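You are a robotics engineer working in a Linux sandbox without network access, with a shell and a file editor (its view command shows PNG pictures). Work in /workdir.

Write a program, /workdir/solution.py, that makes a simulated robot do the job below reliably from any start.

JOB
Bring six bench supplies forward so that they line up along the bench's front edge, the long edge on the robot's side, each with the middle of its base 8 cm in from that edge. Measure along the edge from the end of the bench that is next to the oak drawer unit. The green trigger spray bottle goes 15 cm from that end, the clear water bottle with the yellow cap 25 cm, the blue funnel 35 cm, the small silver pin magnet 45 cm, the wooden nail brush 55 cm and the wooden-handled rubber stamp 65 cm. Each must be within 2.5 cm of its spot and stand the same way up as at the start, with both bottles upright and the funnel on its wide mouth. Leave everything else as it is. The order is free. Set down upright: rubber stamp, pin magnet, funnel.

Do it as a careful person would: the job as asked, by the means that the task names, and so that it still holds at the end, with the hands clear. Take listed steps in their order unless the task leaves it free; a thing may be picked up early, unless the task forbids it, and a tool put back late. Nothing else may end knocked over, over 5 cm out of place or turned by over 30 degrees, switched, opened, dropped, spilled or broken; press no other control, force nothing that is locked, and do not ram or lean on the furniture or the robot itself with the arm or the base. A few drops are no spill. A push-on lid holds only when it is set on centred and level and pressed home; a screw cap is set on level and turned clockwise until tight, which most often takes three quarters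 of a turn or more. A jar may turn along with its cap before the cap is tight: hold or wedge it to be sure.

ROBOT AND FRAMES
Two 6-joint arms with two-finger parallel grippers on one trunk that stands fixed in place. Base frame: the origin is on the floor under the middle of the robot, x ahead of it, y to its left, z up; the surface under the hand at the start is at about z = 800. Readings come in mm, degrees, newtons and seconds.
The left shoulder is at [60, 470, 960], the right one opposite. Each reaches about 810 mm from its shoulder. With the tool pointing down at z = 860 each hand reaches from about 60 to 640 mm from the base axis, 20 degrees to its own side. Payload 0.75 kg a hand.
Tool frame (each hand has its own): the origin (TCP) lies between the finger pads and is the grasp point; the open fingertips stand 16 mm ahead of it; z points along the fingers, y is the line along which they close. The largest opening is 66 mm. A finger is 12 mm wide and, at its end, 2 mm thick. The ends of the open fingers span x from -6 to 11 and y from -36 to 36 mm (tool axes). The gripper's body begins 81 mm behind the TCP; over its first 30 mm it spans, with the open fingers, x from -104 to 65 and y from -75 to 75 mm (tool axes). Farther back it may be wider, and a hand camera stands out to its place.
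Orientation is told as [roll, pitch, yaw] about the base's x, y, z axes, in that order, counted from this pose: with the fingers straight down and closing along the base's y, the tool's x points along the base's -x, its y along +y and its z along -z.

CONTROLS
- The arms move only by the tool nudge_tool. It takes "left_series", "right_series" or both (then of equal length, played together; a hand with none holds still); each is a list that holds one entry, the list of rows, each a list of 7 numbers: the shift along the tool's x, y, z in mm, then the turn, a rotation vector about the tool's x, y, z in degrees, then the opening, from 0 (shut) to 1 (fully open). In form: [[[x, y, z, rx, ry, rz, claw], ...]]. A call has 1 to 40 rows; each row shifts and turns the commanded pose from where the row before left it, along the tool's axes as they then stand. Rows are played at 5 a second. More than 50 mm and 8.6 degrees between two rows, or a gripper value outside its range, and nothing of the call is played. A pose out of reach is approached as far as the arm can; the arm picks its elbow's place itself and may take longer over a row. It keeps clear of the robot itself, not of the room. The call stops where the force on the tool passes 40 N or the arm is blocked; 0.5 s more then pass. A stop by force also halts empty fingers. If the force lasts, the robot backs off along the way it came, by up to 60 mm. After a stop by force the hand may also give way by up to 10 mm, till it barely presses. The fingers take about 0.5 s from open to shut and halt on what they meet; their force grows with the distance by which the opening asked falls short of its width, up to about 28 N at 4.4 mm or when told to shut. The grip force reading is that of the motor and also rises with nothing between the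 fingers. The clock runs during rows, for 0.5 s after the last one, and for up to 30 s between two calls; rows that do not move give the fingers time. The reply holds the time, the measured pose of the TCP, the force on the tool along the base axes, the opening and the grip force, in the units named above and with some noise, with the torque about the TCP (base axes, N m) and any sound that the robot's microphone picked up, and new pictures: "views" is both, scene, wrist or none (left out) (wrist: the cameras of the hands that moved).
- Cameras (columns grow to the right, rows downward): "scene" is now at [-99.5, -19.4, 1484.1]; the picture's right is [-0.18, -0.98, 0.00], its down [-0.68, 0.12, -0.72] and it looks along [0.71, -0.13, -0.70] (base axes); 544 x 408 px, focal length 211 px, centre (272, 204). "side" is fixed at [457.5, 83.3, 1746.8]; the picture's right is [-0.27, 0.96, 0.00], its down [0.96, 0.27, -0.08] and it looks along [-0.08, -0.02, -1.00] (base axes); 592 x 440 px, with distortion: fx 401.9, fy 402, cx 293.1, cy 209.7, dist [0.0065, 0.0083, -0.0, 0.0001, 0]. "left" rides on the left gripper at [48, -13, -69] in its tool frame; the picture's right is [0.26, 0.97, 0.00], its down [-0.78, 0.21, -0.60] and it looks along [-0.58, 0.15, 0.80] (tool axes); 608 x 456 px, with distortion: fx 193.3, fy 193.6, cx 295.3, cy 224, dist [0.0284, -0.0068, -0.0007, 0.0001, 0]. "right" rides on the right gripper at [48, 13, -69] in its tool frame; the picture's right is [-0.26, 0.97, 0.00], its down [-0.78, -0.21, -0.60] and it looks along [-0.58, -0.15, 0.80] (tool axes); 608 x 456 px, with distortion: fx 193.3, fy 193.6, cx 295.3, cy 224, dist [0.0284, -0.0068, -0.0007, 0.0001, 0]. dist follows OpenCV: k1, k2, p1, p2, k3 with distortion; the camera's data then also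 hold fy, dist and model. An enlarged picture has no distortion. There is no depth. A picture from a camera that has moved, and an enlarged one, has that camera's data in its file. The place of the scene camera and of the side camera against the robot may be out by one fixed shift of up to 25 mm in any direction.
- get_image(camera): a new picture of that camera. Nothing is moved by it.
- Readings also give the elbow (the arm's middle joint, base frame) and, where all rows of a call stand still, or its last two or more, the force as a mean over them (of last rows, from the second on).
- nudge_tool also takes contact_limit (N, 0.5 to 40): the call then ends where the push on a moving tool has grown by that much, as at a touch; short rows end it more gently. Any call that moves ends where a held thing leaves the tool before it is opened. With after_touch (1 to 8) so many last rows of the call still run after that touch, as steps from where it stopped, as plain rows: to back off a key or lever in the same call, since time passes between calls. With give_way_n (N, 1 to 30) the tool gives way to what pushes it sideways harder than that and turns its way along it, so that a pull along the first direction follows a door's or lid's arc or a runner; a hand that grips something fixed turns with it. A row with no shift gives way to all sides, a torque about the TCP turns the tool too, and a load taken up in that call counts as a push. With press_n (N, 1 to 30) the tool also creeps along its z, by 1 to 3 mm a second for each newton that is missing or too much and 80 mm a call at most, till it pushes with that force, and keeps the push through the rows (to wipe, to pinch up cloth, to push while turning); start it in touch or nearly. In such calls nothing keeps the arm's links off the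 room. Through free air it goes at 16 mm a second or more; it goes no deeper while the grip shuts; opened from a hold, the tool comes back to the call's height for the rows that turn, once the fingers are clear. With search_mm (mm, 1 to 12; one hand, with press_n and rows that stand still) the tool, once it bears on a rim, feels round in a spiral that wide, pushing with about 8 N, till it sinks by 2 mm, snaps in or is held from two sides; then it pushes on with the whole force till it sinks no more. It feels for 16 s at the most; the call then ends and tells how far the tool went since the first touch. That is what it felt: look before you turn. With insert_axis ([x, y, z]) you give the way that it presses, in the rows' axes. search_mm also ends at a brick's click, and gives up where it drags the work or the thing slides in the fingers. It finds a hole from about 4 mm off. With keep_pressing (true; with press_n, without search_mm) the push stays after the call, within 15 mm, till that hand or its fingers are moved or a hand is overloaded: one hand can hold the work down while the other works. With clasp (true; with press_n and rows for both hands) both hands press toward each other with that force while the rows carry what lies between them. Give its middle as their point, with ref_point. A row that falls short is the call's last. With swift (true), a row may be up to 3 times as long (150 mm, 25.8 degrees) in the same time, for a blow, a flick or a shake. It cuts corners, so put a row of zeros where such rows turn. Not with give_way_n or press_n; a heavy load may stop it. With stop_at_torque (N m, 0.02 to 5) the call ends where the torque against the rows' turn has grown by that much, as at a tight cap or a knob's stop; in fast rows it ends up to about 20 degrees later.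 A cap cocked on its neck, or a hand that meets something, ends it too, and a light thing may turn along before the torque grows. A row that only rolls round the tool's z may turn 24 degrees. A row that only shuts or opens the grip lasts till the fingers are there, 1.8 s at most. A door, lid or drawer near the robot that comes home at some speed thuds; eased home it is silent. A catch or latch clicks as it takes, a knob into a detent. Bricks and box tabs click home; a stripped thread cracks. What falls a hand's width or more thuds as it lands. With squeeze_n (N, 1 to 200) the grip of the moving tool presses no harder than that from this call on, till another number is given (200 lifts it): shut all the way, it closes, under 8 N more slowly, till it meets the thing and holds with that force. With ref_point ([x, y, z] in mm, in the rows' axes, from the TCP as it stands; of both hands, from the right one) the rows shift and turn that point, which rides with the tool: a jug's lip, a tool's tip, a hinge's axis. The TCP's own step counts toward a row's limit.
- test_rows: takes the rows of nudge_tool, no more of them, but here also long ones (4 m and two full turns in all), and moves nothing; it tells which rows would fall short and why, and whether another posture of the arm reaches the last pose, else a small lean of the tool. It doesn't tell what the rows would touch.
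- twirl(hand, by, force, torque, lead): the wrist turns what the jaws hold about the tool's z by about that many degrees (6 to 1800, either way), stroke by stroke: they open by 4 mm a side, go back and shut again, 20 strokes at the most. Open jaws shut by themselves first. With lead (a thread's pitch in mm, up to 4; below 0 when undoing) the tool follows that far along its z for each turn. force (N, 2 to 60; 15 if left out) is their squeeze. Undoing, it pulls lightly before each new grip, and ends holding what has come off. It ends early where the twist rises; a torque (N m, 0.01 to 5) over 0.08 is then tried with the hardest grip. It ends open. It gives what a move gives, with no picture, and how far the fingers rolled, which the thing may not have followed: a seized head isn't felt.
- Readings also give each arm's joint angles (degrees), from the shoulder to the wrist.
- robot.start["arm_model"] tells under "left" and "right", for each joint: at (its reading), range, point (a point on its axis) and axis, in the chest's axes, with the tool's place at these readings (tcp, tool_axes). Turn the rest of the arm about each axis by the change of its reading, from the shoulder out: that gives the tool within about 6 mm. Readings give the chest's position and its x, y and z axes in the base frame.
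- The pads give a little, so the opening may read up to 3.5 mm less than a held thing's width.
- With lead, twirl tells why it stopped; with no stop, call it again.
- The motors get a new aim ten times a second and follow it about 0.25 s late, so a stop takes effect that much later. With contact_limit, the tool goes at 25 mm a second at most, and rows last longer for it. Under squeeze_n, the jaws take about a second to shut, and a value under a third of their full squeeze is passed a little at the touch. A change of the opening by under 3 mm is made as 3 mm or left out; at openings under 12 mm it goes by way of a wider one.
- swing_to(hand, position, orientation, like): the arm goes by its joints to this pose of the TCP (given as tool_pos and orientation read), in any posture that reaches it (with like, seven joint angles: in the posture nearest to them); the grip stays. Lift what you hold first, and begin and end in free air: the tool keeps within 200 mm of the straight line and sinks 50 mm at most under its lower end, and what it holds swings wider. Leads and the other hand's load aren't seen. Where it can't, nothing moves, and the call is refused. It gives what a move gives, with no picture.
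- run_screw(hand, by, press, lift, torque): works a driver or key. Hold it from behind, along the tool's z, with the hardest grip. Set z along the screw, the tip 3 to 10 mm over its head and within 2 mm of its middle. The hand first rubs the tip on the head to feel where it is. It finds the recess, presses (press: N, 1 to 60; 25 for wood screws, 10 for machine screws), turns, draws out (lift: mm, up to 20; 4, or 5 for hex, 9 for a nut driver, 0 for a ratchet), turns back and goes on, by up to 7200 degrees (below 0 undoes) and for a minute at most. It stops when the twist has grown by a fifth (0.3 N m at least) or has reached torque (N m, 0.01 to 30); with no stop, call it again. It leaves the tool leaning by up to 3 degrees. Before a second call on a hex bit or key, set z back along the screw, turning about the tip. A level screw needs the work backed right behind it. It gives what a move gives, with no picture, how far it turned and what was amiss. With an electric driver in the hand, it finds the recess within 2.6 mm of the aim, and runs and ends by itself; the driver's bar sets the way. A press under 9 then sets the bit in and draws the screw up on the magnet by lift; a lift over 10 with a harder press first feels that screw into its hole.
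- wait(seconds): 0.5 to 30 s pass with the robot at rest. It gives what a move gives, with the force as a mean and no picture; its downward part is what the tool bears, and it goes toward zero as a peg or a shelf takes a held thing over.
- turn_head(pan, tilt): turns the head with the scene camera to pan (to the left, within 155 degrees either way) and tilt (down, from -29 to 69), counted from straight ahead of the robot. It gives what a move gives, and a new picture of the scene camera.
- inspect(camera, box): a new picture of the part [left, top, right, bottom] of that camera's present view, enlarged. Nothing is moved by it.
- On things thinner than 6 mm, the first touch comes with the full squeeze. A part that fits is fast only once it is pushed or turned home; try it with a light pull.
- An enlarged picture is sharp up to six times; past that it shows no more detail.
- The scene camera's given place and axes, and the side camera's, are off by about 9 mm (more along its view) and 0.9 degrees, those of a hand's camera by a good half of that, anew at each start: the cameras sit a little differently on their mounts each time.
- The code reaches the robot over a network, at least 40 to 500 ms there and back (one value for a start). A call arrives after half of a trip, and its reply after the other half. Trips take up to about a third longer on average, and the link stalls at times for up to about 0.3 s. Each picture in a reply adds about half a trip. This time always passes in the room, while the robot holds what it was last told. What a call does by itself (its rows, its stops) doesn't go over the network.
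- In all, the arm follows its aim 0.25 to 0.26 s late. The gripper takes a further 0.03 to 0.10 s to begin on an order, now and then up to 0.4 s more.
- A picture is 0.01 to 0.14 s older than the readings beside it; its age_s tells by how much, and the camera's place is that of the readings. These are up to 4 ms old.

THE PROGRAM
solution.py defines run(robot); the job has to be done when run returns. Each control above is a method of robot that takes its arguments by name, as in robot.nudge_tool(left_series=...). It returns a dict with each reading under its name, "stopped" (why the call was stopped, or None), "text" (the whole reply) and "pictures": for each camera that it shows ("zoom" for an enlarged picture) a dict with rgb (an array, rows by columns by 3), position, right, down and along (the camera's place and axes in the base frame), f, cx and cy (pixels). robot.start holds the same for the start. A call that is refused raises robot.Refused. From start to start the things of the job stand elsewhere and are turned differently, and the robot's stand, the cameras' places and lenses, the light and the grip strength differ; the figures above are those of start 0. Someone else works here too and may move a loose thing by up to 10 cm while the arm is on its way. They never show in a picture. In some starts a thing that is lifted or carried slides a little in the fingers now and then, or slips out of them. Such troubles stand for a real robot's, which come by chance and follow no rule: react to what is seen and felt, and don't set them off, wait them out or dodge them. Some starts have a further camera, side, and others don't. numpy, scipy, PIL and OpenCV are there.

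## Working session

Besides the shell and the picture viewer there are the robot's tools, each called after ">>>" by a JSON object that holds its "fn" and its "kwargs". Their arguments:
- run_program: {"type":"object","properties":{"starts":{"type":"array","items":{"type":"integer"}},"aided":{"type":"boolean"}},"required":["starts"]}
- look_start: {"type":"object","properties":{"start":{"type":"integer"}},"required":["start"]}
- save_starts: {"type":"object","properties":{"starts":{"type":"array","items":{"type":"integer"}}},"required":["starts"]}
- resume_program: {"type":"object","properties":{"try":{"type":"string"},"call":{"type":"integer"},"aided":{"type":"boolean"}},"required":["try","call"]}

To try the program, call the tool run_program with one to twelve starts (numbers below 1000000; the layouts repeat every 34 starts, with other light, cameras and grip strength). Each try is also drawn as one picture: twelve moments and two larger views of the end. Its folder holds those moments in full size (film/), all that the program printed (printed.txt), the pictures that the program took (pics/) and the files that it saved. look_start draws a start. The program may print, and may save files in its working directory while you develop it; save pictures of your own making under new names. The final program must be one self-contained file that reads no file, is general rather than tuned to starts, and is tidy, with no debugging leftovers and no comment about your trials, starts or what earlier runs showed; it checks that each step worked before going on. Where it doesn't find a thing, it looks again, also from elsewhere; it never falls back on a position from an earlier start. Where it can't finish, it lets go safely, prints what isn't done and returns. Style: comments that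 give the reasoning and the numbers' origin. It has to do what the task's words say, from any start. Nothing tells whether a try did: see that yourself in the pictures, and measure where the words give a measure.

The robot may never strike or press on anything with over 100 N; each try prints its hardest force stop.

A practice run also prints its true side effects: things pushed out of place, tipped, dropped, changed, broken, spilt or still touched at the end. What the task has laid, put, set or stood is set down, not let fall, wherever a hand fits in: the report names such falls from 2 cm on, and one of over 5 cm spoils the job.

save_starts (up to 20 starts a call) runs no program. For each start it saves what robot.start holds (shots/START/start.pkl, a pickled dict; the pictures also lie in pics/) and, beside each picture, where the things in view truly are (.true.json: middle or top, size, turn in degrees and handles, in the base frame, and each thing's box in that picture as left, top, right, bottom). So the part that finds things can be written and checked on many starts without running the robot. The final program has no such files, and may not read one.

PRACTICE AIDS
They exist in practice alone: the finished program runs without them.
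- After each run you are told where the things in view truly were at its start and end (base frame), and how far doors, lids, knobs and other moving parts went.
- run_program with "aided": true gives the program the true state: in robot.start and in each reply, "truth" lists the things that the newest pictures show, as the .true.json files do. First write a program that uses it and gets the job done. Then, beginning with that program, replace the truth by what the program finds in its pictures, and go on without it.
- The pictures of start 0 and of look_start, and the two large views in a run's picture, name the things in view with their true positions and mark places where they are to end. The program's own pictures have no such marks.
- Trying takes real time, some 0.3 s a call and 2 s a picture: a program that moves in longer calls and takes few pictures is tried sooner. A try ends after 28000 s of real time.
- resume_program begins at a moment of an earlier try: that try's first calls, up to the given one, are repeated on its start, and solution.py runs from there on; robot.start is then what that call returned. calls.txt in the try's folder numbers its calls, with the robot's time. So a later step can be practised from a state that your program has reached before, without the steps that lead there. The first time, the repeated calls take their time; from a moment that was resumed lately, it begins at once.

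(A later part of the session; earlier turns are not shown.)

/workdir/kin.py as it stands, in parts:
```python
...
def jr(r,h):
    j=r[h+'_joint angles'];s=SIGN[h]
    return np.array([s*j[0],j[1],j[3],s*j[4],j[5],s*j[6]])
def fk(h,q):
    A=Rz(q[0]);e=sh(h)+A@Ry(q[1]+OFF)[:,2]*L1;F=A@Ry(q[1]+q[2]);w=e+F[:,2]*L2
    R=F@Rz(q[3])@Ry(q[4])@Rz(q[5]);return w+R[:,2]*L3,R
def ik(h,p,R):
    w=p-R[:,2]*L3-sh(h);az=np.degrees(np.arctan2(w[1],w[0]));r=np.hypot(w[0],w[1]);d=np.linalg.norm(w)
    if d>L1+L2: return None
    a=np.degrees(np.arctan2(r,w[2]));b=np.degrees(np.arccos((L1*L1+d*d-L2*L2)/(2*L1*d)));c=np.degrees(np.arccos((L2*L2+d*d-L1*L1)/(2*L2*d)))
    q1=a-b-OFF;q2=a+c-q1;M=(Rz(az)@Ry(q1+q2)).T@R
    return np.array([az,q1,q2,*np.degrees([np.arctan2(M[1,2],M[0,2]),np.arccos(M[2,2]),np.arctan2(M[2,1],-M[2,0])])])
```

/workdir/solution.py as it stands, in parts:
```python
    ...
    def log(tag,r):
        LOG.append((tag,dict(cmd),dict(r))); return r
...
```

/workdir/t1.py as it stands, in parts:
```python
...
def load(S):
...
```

```bash
cd /workdir && cat kin.py && cat dv.py && cat t4.py && cat solution.py && cat mos.py && cat t3.py
```

```text
import numpy as np
from scipy.spatial.transform import Rotation as Rot
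R0=np.diag([-1.,1,-1])
SIGN={'left':-1,'right':1}
L1=np.hypot(300,60);OFF=np.degrees(np.arctan2(60,300));L2=300.;L3=200.
def Rz(a): a=np.radians(a);c,s=np.cos(a),np.sin(a);return np.array([[c,-s,0],[s,c,0],[0,0,1.]])
def Ry(a): a=np.radians(a);c,s=np.cos(a),np.sin(a);return np.array([[c,0,s],[0,1.,0],[-s,0,c]])
def sh(h): return np.array([60,-470*SIGN[h],960.])
def pose(r,h):
    return np.array(r[h+'_tool_pos'],float), Rot.from_euler('xyz',r[h+'_orientation'],degrees=True).as_matrix()@R0
def ori(az,tilt): return Rz(az)@Ry(180-tilt)
def jr(r,h):
    j=r[h+'_joint angles'];s=SIGN[h]
    return np.array([s*j[0],j[1],j[3],s*j[4],j[5],s*j[6]])
def fk(h,q):
    A=Rz(q[0]);e=sh(h)+A@Ry(q[1]+OFF)[:,2]*L1;F=A@Ry(q[1]+q[2]);w=e+F[:,2]*L2
    R=F@Rz(q[3])@Ry(q[4])@Rz(q[5]);return w+R[:,2]*L3,R
def ik(h,p,R):
    w=p-R[:,2]*L3-sh(h);az=np.degrees(np.arctan2(w[1],w[0]));r=np.hypot(w[0],w[1]);d=np.linalg.norm(w)
    if d>L1+L2: return None
    a=np.degrees(np.arctan2(r,w[2]));b=np.degrees(np.arccos((L1*L1+d*d-L2*L2)/(2*L1*d)));c=np.degrees(np.arccos((L2*L2+d*d-L1*L1)/(2*L2*d)))
    q1=a-b-OFF;q2=a+c-q1;M=(Rz(az)@Ry(q1+q2)).T@R
    return np.array([az,q1,q2,*np.degrees([np.arctan2(M[1,2],M[0,2]),np.arccos(M[2,2]),np.arctan2(M[2,1],-M[2,0])])])
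import pickle,glob,json,time
from lib import *
from mos import mosaic
np.set_printoptions(precision=1,suppress=True,linewidth=200)
TN={'trigger spray bottle':'spray bottle','water bottle':'water bottle','funnel':'funnel','nail brush':'nail brush','rubber stamp':'rubber stamp','steel pin magnet':'pin magnet'}
K={k.name:k for k in KINDS};AX={'funnel':-10,'spray bottle':9.5}
def true_things(tr):
    out={}
    for t in tr:
        if t['name'] in TN:
            n=TN[t['name']];R=about(2,t['yaw']);out[n]=Body(np.array([*t['centre'][:2],t['foot_top_z'][0]])+R[:,0]*AX.get(n,0),R,kind=K[n]);out[n].tilt=t['tilt']
        if t['name']=='laminate bench': out['bench']=Body([t['centre'][0]-540,t['centre'][1]-1100,800],np.eye(3),BENCH)
    return out
def draw(v,bodies,scale=1,col=(0,255,255)):
    im=cv2.resize(v.rgb[...,::-1],None,fx=scale,fy=scale,interpolation=cv2.INTER_CUBIC)
    for b,c,X,q,n in outline(v,bodies):
        g,w=nearest_edges(v,c,q,n,4)
        for a,ok in zip(q,(abs(g)<2)&(w>.3)): cv2.circle(im,tuple(np.round((a+.5)*scale-.5).astype(int).tolist()),1 if scale>1 else 0,(0,255,0) if ok else (255,0,255),-1)
    return im
from dv import *
ims=[]
for s in (2,3,8,10,19,23):
    L=pickle.load(open(f'runs/005_start{s}/log.pkl','rb'));t0=time.time()
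    T=true_things([r for t,c,r in L if t=='head'][0]['truth'])
    pic=stitch([r['pictures']['zoom'] for t,c,r in L if t=='tile']);cam=camera_of(pic);v=View(pic,cam);c0=cam.copy()
    b=find_bench(v);th=[];cr=[]
    for k in KINDS:
        t,c=find_thing(v,b,k,th);cr.append(round(c,2))
        if t: th.append(t)
    fit([v],[b]+th,{cam:spread(15,.7),b:spread([30,30,0],[0,0,3]),**{t:spread([30,30,0],[0,0,20]) for t in th}},(8,6,4,3,3))
    print(s,np.array(cr).tolist(),round(time.time()-t0,1),b.p-T['bench'].p,b.yaw.round(2),agreement(v,[b]+th,b),cam.offset_from(c0)*[1,1,1,57,57,57])
    print('   ',[(((t.p-b.p)@b.R-(T[t.kind.name].p-T['bench'].p))[:2].round(1).tolist(),int(wrap(t.yaw-T[t.kind.name].yaw))) for t in th if t.kind.name in T])
    ims.append(draw(v,[b]+th)[50:750,200:1250])
mosaic(ims[4:],2,'v/a.png')
import numpy as np
from scipy.spatial.transform import Rotation as Rot
R0=np.diag([-1.,1,-1])
SIGN={'left':-1,'right':1}
L1=np.hypot(300,60);OFF=np.degrees(np.arctan2(60,300));L2=300.;L3=200.
def Rz(a): a=np.radians(a);c,s=np.cos(a),np.sin(a);return np.array([[c,-s,0],[s,c,0],[0,0,1.]])
def Ry(a): a=np.radians(a);c,s=np.cos(a),np.sin(a);return np.array([[c,0,s],[0,1.,0],[-s,0,c]])
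def sh(h): return np.array([60,-470*SIGN[h],960.])
def pose(r,h):
    return np.array(r[h+'_tool_pos'],float), Rot.from_euler('xyz',r[h+'_orientation'],degrees=True).as_matrix()@R0
def ori(az,tilt): return Rz(az)@Ry(180-tilt)
def jr(r,h):
    j=r[h+'_joint angles'];s=SIGN[h]
    return np.array([s*j[0],j[1],j[3],s*j[4],j[5],s*j[6]])
def fk(h,q):
    A=Rz(q[0]);e=sh(h)+A@Ry(q[1]+OFF)[:,2]*L1;F=A@Ry(q[1]+q[2]);w=e+F[:,2]*L2
    R=F@Rz(q[3])@Ry(q[4])@Rz(q[5]);return w+R[:,2]*L3,R
def ik(h,p,R):
    w=p-R[:,2]*L3-sh(h);az=np.degrees(np.arctan2(w[1],w[0]));r=np.hypot(w[0],w[1]);d=np.linalg.norm(w)
    if d>L1+L2: return None
    a=np.degrees(np.arctan2(r,w[2]));b=np.degrees(np.arccos((L1*L1+d*d-L2*L2)/(2*L1*d)));c=np.degrees(np.arccos((L2*L2+d*d-L1*L1)/(2*L2*d)))
    q1=a-b-OFF;q2=a+c-q1;M=(Rz(az)@Ry(q1+q2)).T@R
    return np.array([az,q1,q2,*np.degrees([np.arctan2(M[1,2],M[0,2]),np.arccos(M[2,2]),np.arctan2(M[2,1],-M[2,0])])])
import pickle
LOG=[]
def run(robot):
    cmd={h:pose(robot.start,h) for h in('left','right')}
    def log(tag,r):
        LOG.append((tag,dict(cmd),dict(r))); return r
    def rows_to(h,p,R,claw,step=30,n=None):
        p0,Ra=cmd[h]; rv=Rot.from_matrix(Ra.T@R).as_rotvec()
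        n=n or max(1,int(np.ceil(max(np.linalg.norm(p-p0)/step,np.degrees(np.linalg.norm(rv))/7))))
        rows=[];Rc=Ra
        for i in range(n):
            rows.append([*(Rc.T@(p-p0)/n),*np.degrees(rv/n),claw]); Rc=Rc@Rot.from_rotvec(rv/n).as_matrix()
        cmd[h]=(np.array(p,float),R)
        return [[float(v) for v in r] for r in rows]
    def go(h,p,R,claw=1,views='none',tag='',n=None):
        return log(tag,robot.nudge_tool(**{h+'_series':[rows_to(h,np.array(p,float),R,claw,n=n)]},views=views))
    log('start',robot.start)
    for h in cmd:
        s=SIGN[h]
        go(h,[cmd[h][0][0],cmd[h][0][1],1085],cmd[h][1],tag='up')
        go(h,[400,-430*s,1130],ori(5*s,45),tag='park')
        for c in (1,.5,0):
            go(h,*cmd[h],claw=c,n=4,views='wrist',tag=f'finger {h} {c}')
        go(h,*cmd[h],claw=1,n=3)
    r=log('head',robot.turn_head(pan=5,tilt=48))
    P=r['pictures']['scene']
    def px(x):
        d=np.array(x)-P['position'];return np.array([P['cx']+P['f']*(d@P['right'])/(d@P['along']),P['cy']+P['f']*(d@P['down'])/(d@P['along'])])
    B=np.array([px(x) for x in[(190,-440,800),(190,480,800),(740,480,800),(740,-400,800),(680,-300,1030),(680,100,1030)]])
    lo,hi=B.min(0),B.max(0)
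    nx=int(np.ceil((hi[0]-lo[0])/130));ny=int(np.ceil((hi[1]-lo[1])/98))
    for j in range(ny):
        for i in range(nx):
            x,y=int(lo[0])+i*130,int(lo[1])+j*98
            log('tile',robot.inspect(camera='scene',box=[x,y,x+136,y+102]))
    for t in r['truth']:
        if t['name'] in('nail brush','rubber stamp','steel pin magnet','trigger spray bottle','water bottle','funnel'):
            x,y=px(t['centre']).astype(int).tolist()
            log('zoom '+t['name'],robot.inspect(camera='scene',box=[x-46,y-34,x+46,y+35]))
    h='left'
    p=np.array([580,300,1000.]);R=ori(-18,30)
    go(h,p,R,tag='fr')
    for ax in(2,0,1):
        for d in [-4]*4+[4]*8+[-4]*4:
            p[ax]+=d; go(h,p,R,tag='fr%d'%ax)
    pickle.dump(LOG,open('log.pkl','wb'))
import cv2,numpy as np,sys
def mosaic(ims,cols,out=None,scale=1.0,labels=None):
    h=max(i.shape[0] for i in ims); w=max(i.shape[1] for i in ims)
    rows=(len(ims)+cols-1)//cols
    M=np.zeros((rows*h,cols*w,3),np.uint8)
    for k,i in enumerate(ims):
        r,c=divmod(k,cols); M[r*h:r*h+i.shape[0],c*w:c*w+i.shape[1]]=i
        if labels: cv2.putText(M,str(labels[k]),(c*w+3,r*h+16),0,0.55,(0,255,255),2)
    if scale!=1: M=cv2.resize(M,None,fx=scale,fy=scale,interpolation=cv2.INTER_AREA if scale<1 else cv2.INTER_CUBIC)
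    if out: cv2.imwrite(out,M)
    return M
if __name__=='__main__':
    out=sys.argv[1]; cols=int(sys.argv[2]); sc=float(sys.argv[3])
    mosaic([cv2.imread(f) for f in sys.argv[4:]],cols,out,sc,[f[-22:] for f in sys.argv[4:]])
from t2 import *
import vis1,t2
_c=vis1.colour
def colour(L,k):
    if k=='finger':
        a=L[...,0]-L[...,1];g=L[...,1];return ramp(g,4.9,4.6)*np.maximum(ramp(a,.45,.3),ramp(L[...,0],4.3,4.0))
    return _c(L,k)
vis1.colour=colour
# tip: x+,x-,t ; inner base: x+,x-,t ; outer kink: x+,x-,t,z ; bulge x+,x-,t,z (x2)
FP=[4,-4,2, 17,-17,2, 12,-12,17,-22,  15,-15,30,-32, 17,-17,36,-44, 19,-19,30,-56]
def fb(n,p):
    s=1 if n=='p' else -1
    tip=[(x,t,16) for x in p[:2] for t in(0,p[2])];inner=[(x,p[5],-55) for x in p[3:5]];kink=[(x,p[8],p[9]) for x in p[6:8]]
    bulge=[(x,p[k+2],p[k+3]) for k in(10,14,18) for x in p[k:k+2]]
    return [('finger',np.array(tip+inner+kink,float)),('finger',np.array(inner+kink+bulge,float)),('finger',np.array([(x,t,z) for x in(-22,22) for t in(3,30) for z in(-52,-64)],float))]
if __name__=='__main__':
    G=[];V=[]
    for s in (2,3,8,10,19,23):
        L=pickle.load(open(f'runs/005_start{s}/log.pkl','rb'))
        for h in SIGN:
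            vs=[]
            for t,c,r in L:
                if t.startswith('finger '+h):
                    v=View(r['pictures'][h]);p,R=pose(r,h);v.p=R.T@(v.p-p);v.R=R.T@v.R;v.w=r[h+'_width'];vs.append(v)
            V.append((vs,vs[0].p.copy(),vs[0].R.copy()))
    print([v.w for v in V[0][0]])
    P=np.array(FP,float);P0=P.copy();N=len(P);MIR=np.diag([1.,-1,1])
    def th(v,S): return [(S,np.array([0,v.w/2,0]),np.eye(3)),(S,np.array([0,-v.w/2,0]),MIR)]
    for it,reach in enumerate((30,25,20,15,12,10,8,6,5,4,4,3,3)):
        S=fb('p',P);dS=[np.stack([fb('p',P+e)[j][1]-S[j][1] for e in np.eye(N)],-1) for j in range(3)];rows=[]
        for gi,(vs,_,_) in enumerate(V):
            for v in vs:
                T=th(v,S)
                for s in samples(v,T)[0]:
                    if s['j']==2: continue
                    o,w=search(v,'finger',s['q'],s['n'],reach);w=w*(s['X'][:,2]>-50)*(1 if s['j']==0 else .05)
                    c=(s['X']-v.p)@v.R;n=s['n'];g=(np.c_[n,-(n*c[:,:2]).sum(1)/c[:,2]]*v.f/c[:,2:])@v.R.T
                    D=dS[s['j']];D=D[s['a']]*(1-s['t'])[:,None,None]+D[s['b']]*s['t'][:,None,None]
                    rows.append((np.r_[:N,N+6*gi:N+6*gi+6],np.c_[np.einsum('ni,nik->nk',g@T[s['i']][2],D),-g,-np.cross(s['X']-v.p,g)],o,w))
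        pr=np.r_[np.full(N,1/8**2),np.tile(1/np.square([.7,.7,.7,.002,.002,.002]),len(V))]
        e=np.r_[P-P0,np.concatenate([np.r_[vs[0].p-p,Rot.from_matrix(vs[0].R@R.T).as_rotvec()] for vs,p,R in V])];x=np.zeros(len(e))
        for sc in(reach,reach/2,max(reach/4,1)):
            H=np.diag(pr);b=-pr*e;rs=[]
            for ix,A,o,w in rows:
                r=o-A@x[ix];w2=w/(1+(r/sc)**2)**2*.3;H[np.ix_(ix,ix)]+=A.T@(A*w2[:,None]);b[ix]+=A.T@(w2*o);rs.append(r[w>.3])
            x=np.linalg.solve(H,b)
        P+=x[:N]
        for gi,(vs,_,_) in enumerate(V):
            d=x[N+6*gi:][:6];pn,Rn=vs[0].p+d[:3],turn(d[3:])@vs[0].R
            for v in vs: v.p,v.R=pn,Rn
        print(reach,np.median(abs(np.concatenate(rs))).round(2),end='; ')
    print();print(P)
    for vs,p,R in V: print(vs[0].p,vs[0].p-p,Rot.from_matrix(vs[0].R@R.T).as_rotvec(degrees=True))
    mosaic([draw(v,th(v,fb('p',P)))[120:] for k in(0,3) for v in V[k][0]],3,'v/a.png')
```

```bash
cd /workdir && cat t5.py && python3 t4.py && ls runs runs/005_start2 shots/0 shots/0/* | head -80
```

```text
from dv import *
ims=[]
for s in (2,10):
    L=pickle.load(open(f'runs/005_start{s}/log.pkl','rb'))
    pic=stitch([r['pictures']['zoom'] for t,c,r in L if t=='tile']);cam=camera_of(pic);v=View(pic,cam)
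    ims.append((np.dstack([v.colour('steel'),v.colour('wood'),v.colour('bench')])*255).astype(np.uint8)[:740,:1300])
for s in (2,3,8,10,19,23):
    L=pickle.load(open(f'runs/005_start{s}/log.pkl','rb'))
    pic=stitch([r['pictures']['zoom'] for t,c,r in L if t=='tile']);cam=camera_of(pic);v=View(pic,cam);b=find_bench(v)
    for y in (100,500):
        X=b.place(np.array([[0,y+d,z] for z in np.arange(40,-80,-8.) for d in range(-40,40,2)]));q,_=v.project(X)
        l=np.array([v.pick(c,q).reshape(15,-1).mean(1) for c in v.logs]);print(s,y,' '.join('%d/%d/%d'%(100*(r-g),100*(g-b_),np.exp(g)) for r,g,b_ in l.T[1:13]))
mosaic(ims,2,'v/a.png',scale=.6)
2 [0.64, 0.42, 0.78, 0.77, 0.24, 0.67] 1.7 [3.9 6.7 0. ] 0.34 (np.float64(0.8835194015425807), 903) [-9.7  0.3 14.9  0.1 -0.2 -0. ]
    [([-2.8, 1.3], 0), ([-3.3, -0.4], 87), ([-6.5, -2.4], 88), ([-1.4, -0.8], -179), ([115.9, -90.7], 86), ([-3.0, -1.7], 172)]
3 [0.57, 0.65, 0.83, 0.92, 0.97, 0.77] 1.3 [  8.9 -13.2   0. ] 0.25 (np.float64(0.9484540815568414), 726) [  9.8  -0.2 -14.8   0.1   0.   -0. ]
    [([1.9, 1.9], 0), ([1.5, 1.6], 87), ([0.9, 1.3], 87), ([0.8, 1.4], -179), ([0.1, 1.6], -179), ([0.2, 1.5], 32)]
8 [0.79, 0.77, 0.88, 0.94, 0.74, 0.8] 1.2 [12.7 -7.1  0. ] 0.04 (np.float64(0.932789068216704), 688) [ 5.   0.6 -8.  -0.   0.   0. ]
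    [([1.3, 1.2], 0), ([1.2, 0.6], 80), ([1.0, 0.7], -150), ([0.6, 1.0], 179), ([6.6, 5.1], -179), ([0.4, 1.2], 46)]
10 [0.75, 0.75, 0.9, 0.93, 0.93, 0.78] 1.3 [13.  13.9  0. ] -0.82 (np.float64(0.9266733110600374), 743) [ 3.8  0.9 -7.  -0.2 -0.   0. ]
    [([1.9, 0.2], 0), ([0.5, -0.4], 174), ([1.4, 0.3], 0), ([1.1, 0.1], 179), ([0.7, 1.2], 179), ([6.5, 4.2], 8)]
19 [0.75, 0.51, 0.92, 0.92, 0.97, 0.65] 1.6 [-4.2 -6.   0. ] 0.11 (np.float64(0.8190769671583451), 832) [-5.9  1.7 -1.  -0.3 -0.6  0. ]
    [([0.6, 0.8], 0), ([-0.6, 0.0], 90), ([-3.3, -1.6], 1), ([0.3, -0.1], -179), ([-0.7, -1.0], 179), ([-10.0, -0.9], 98)]
23 [0.65, 0.19, 0.97, 0.55, 0.83, 0.84] 1.5 [  3.9 -10.2   0. ] 1.06 (np.float64(0.9118849412583623), 762) [ 1.3 -1.1  0.9  0.2  0.1 -0. ]
    [([-0.8, 0.4], 0), ([-1.4, -0.6], 90), ([-1.0, -1.1], 2), ([239.4, -148.1], -163), ([-0.4, 0.0], -179), ([-0.3, 0.1], -69)]
shots/0/start.pkl

runs:
003_start0
004_start0
005_start10
005_start19
005_start2
005_start23
005_start3
005_start8

runs/005_start2:
calls.txt
film
film.png
log.pkl
pics
printed.txt
solution.py

shots/0:
pics
start.pkl

shots/0/pics:
000_left.json
000_left.png
000_left.true.json
000_right.json
000_right.png
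000_right.true.json
000_scene.json
000_scene.png
000_scene.true.json
000_side.json
000_side.png
000_side.true.json
```

View /workdir/v/a.png

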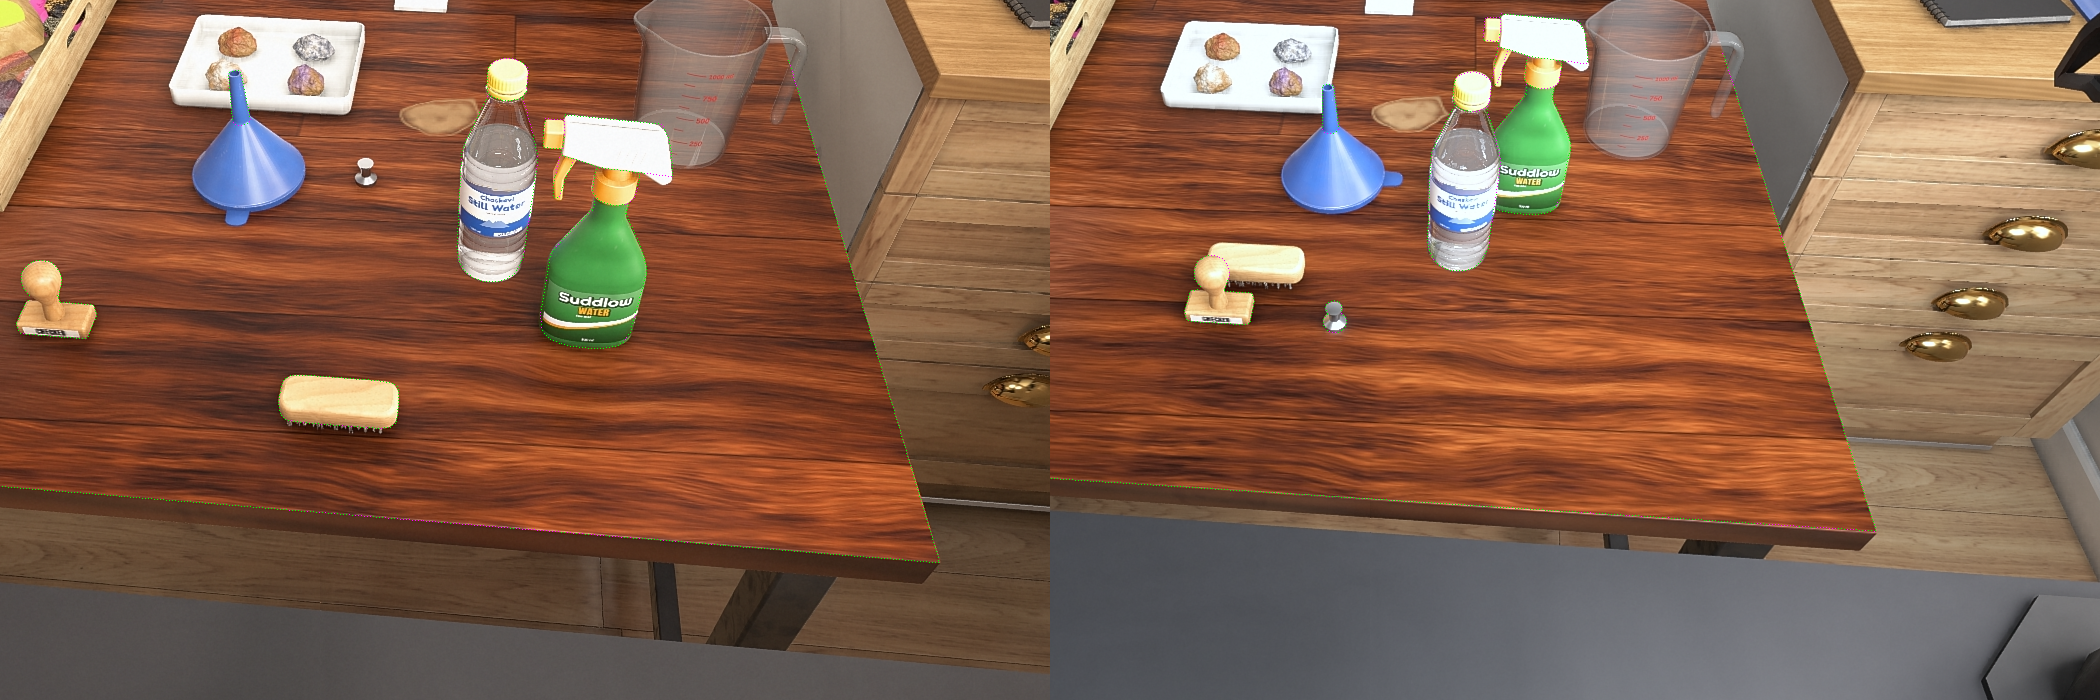

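View /workdir/start0/pics/000_side.png

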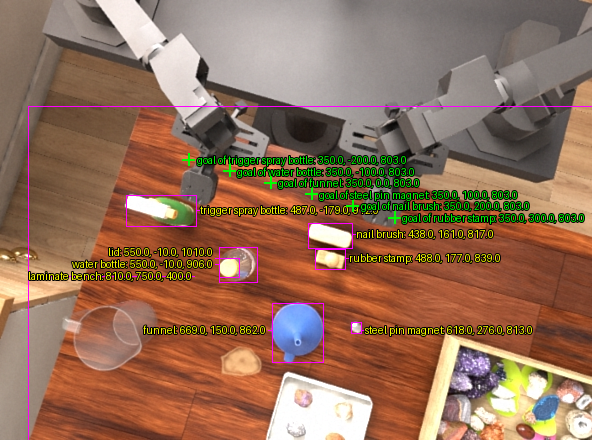

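```bash
cd /workdir && df -h . | tail -1 && python3 -c "
from dv import *
import kin
S=[pickle.load(open(f'shots/{s}/start.pkl','rb')) for s in range(40)]
m=S[0]['arm_model']['right']
print({k:(v if k!='joints' else [(j['at'],j['range']) for j in v]) for k,v in m.items()})
print(np.ptp([s['chest position'] for s in S],axis=0))
for h in ('left','right'):
    P=np.array([s[h+'_tool_pos'] for s in S]);print(h,P.min(0),P.max(0),max(np.linalg.norm(kin.fk(h,kin.jr(s,h))[0]-s[h+'_tool_pos']) for s in S))
print(S[0].keys()); print({k:v for k,v in S[0]['pictures']['left'].items() if k!='rgb'})
L=pickle.load(open('runs/005_start2/log.pkl','rb'))
for t,c,r in L[:8]:
    h='left';print(t,kin.jr(r,h)-kin.ik(h,*c[h]),r['time'])
print(L[2][2]['text'])
print(L[-1][2]['truth'][:2] if 'truth' in L[-1][2] else None)
"; cat tbl.py
```

```text
/dev/vda        252G  1.8G   80G   3% /
{'at': [54.46, 28.96, 0.0, 56.62, -0.02, 95.21, 54.33], 'range': [[-175.0, 175.0], [-104.0, 70.0], [0.0, 0.0], [2.0, 178.0], [-175.0, 175.0], [-105.0, 126.0], [-175.0, 175.0]], 'point': [[60.0, -470.0, -48.1], [60.0, -470.0, 0.0], [60.0, -470.0, 0.0], [174.7, -309.4, 233.7], [290.6, -147.2, 249.1], [348.6, -66.0, 256.8], [347.8, -67.2, 152.1]], 'axis': [[0.0, 0.0, 1.0], [-0.8137, 0.5813, 0.0], [0.0, 0.0, 0.0], [-0.8137, 0.5813, 0.0], [0.5796, 0.8112, 0.0771], [-0.8137, 0.5813, -0.0003], [-0.0077, -0.0114, -0.9999]], 'slides': [False, False, False, False, False, False, False], 'tcp': [347.1, -68.3, 57.1], 'tool_axes': [[-1.0, -0.0014, 0.0069], [-0.0015, 0.9999, -0.0113], [-0.0069, -0.0114, -0.9999]]}
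[0.4 0.5 0.4]
left [ 262.4  105.9 1018. ] [ 411.3  340.7 1135.3] 1.1234576033264578
right [ 270.1 -142.  1015.8] [ 354.    -6.9 1091.2] 1.1556594008783836
dict_keys(['stopped', 'text', 'time', 'left_tool_pos', 'left_orientation', 'left_wrist_force', 'left_wrist_torque', 'left_width', 'left_grip_force', 'left_joint angles', 'left_elbow', 'right_tool_pos', 'right_orientation', 'right_wrist_force', 'right_wrist_torque', 'right_width', 'right_grip_force', 'right_joint angles', 'right_elbow', 'chest position', 'chest axes', 'head pan, tilt', 'pictures', 'arm_model'])
{'position': array([ 256.9,  169. , 1148.7]), 'right': array([-0.3,  1. ,  0. ]), 'down': array([0.8, 0.2, 0.6]), 'along': array([ 0.6,  0.2, -0.8]), 'f': 193.3, 'cx': 295.3, 'cy': 224.0, 'fy': 193.6, 'dist': array([ 0., -0., -0.,  0.,  0.]), 'model': 'radial', 'age_s': 0.024}
start [-0.1  0.  -0.1 -0.  -0.1  0. ] 0.0
up [-0.1 -0.7  0.4 -0.  -0.1  0. ] 1.2
park [ 1.   0.7 -0.4 -1.6  0.4  1.5] 4.1
finger left 1 [ 1.5  0.6 -0.2 -2.1  0.2  1.8] 5.6
finger left 0.5 [ 1.7  0.6 -0.1 -2.5  0.1  2.1] 7.3
finger left 0 [ 1.7  0.5 -0.1 -2.4  0.1  2.1] 9.3
 [ 1.8  0.5  0.  -2.3 -0.   2.2] 11.5
up [ 1.8  0.5  0.  -2.3 -0.   2.2] 12.8
time: 4.1
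left_tool_pos: [401.3, 431.9, 1127.4]
left_orientation: [-0.8, -44.2, -4.5]
left_wrist_force: [12.3, -2.9, 9.1]
left_wrist_torque: [0.12, 0.37, 0.02]
left_width: 66.0
left_grip_force: 0.0
left_joint angles: [6.9, -29.3, 0.0, 115.5, -1.1, 49.6, 2.3]
left_elbow: [-34.0, 480.9, 1251.0]
right_tool_pos: [338.4, -103.9, 1017.7]
right_orientation: [-0.6, 0.4, 0.1]
right_wrist_force: [1.9, 2.5, 1.9]
right_wrist_torque: [-0.09, 0.17, 0.01]
right_width: 66.0
right_grip_force: 0.1
right_joint angles: [52.8, 20.8, 0.0, 69.5, -0.1, 90.4, 52.6]
right_elbow: [158.2, -341.0, 1219.1]
left joints allow a turn about the tool's z of: [170.0, -170.0]
chest position: [0.1, -0.0, 960.1]
chest axes: [[1.0, 0.0, 0.0], [0.0, 1.0, 0.0], [0.0, 0.0, 1.0]]
head pan, tilt: [3.1, 55.9]
[{'name': 'nail brush', 'centre': [342.0, 108.0, 817.0], 'size': [95.0, 36.0, 34.0], 'yaw': -90.0, 'tilt': 0, 'foot_top_z': [800.0, 834.0]}, {'name': 'laminate bench', 'centre': [760.0, 700.0, 400.0], 'size': [2200.0, 1080.0, 800.0], 'yaw': -90.0, 'tilt': 0, 'foot_top_z': [0.0, 800.0]}]
import json,pickle,glob,os,sys
import numpy as np
def truth(s):
    T={}
    for f in glob.glob(f'shots/{s}/pics/*.true.json'):
        for t in json.load(open(f))['things']:
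            T[t['name']]=t
    return T
if __name__=='__main__':
  for s in range(40):
    T=truth(s); st=pickle.load(open(f'shots/{s}/start.pkl','rb'))
    print(s, list(st['pictures']), 'head',st['head pan, tilt'], 'L',st['left_tool_pos'],'R',st['right_tool_pos'])
    for n,t in sorted(T.items()):
        if n in('lid','spray bottle trigger'): continue
        print('    ',n,t['centre'],t.get('size'),t.get('yaw'),t.get('tilt'))
```

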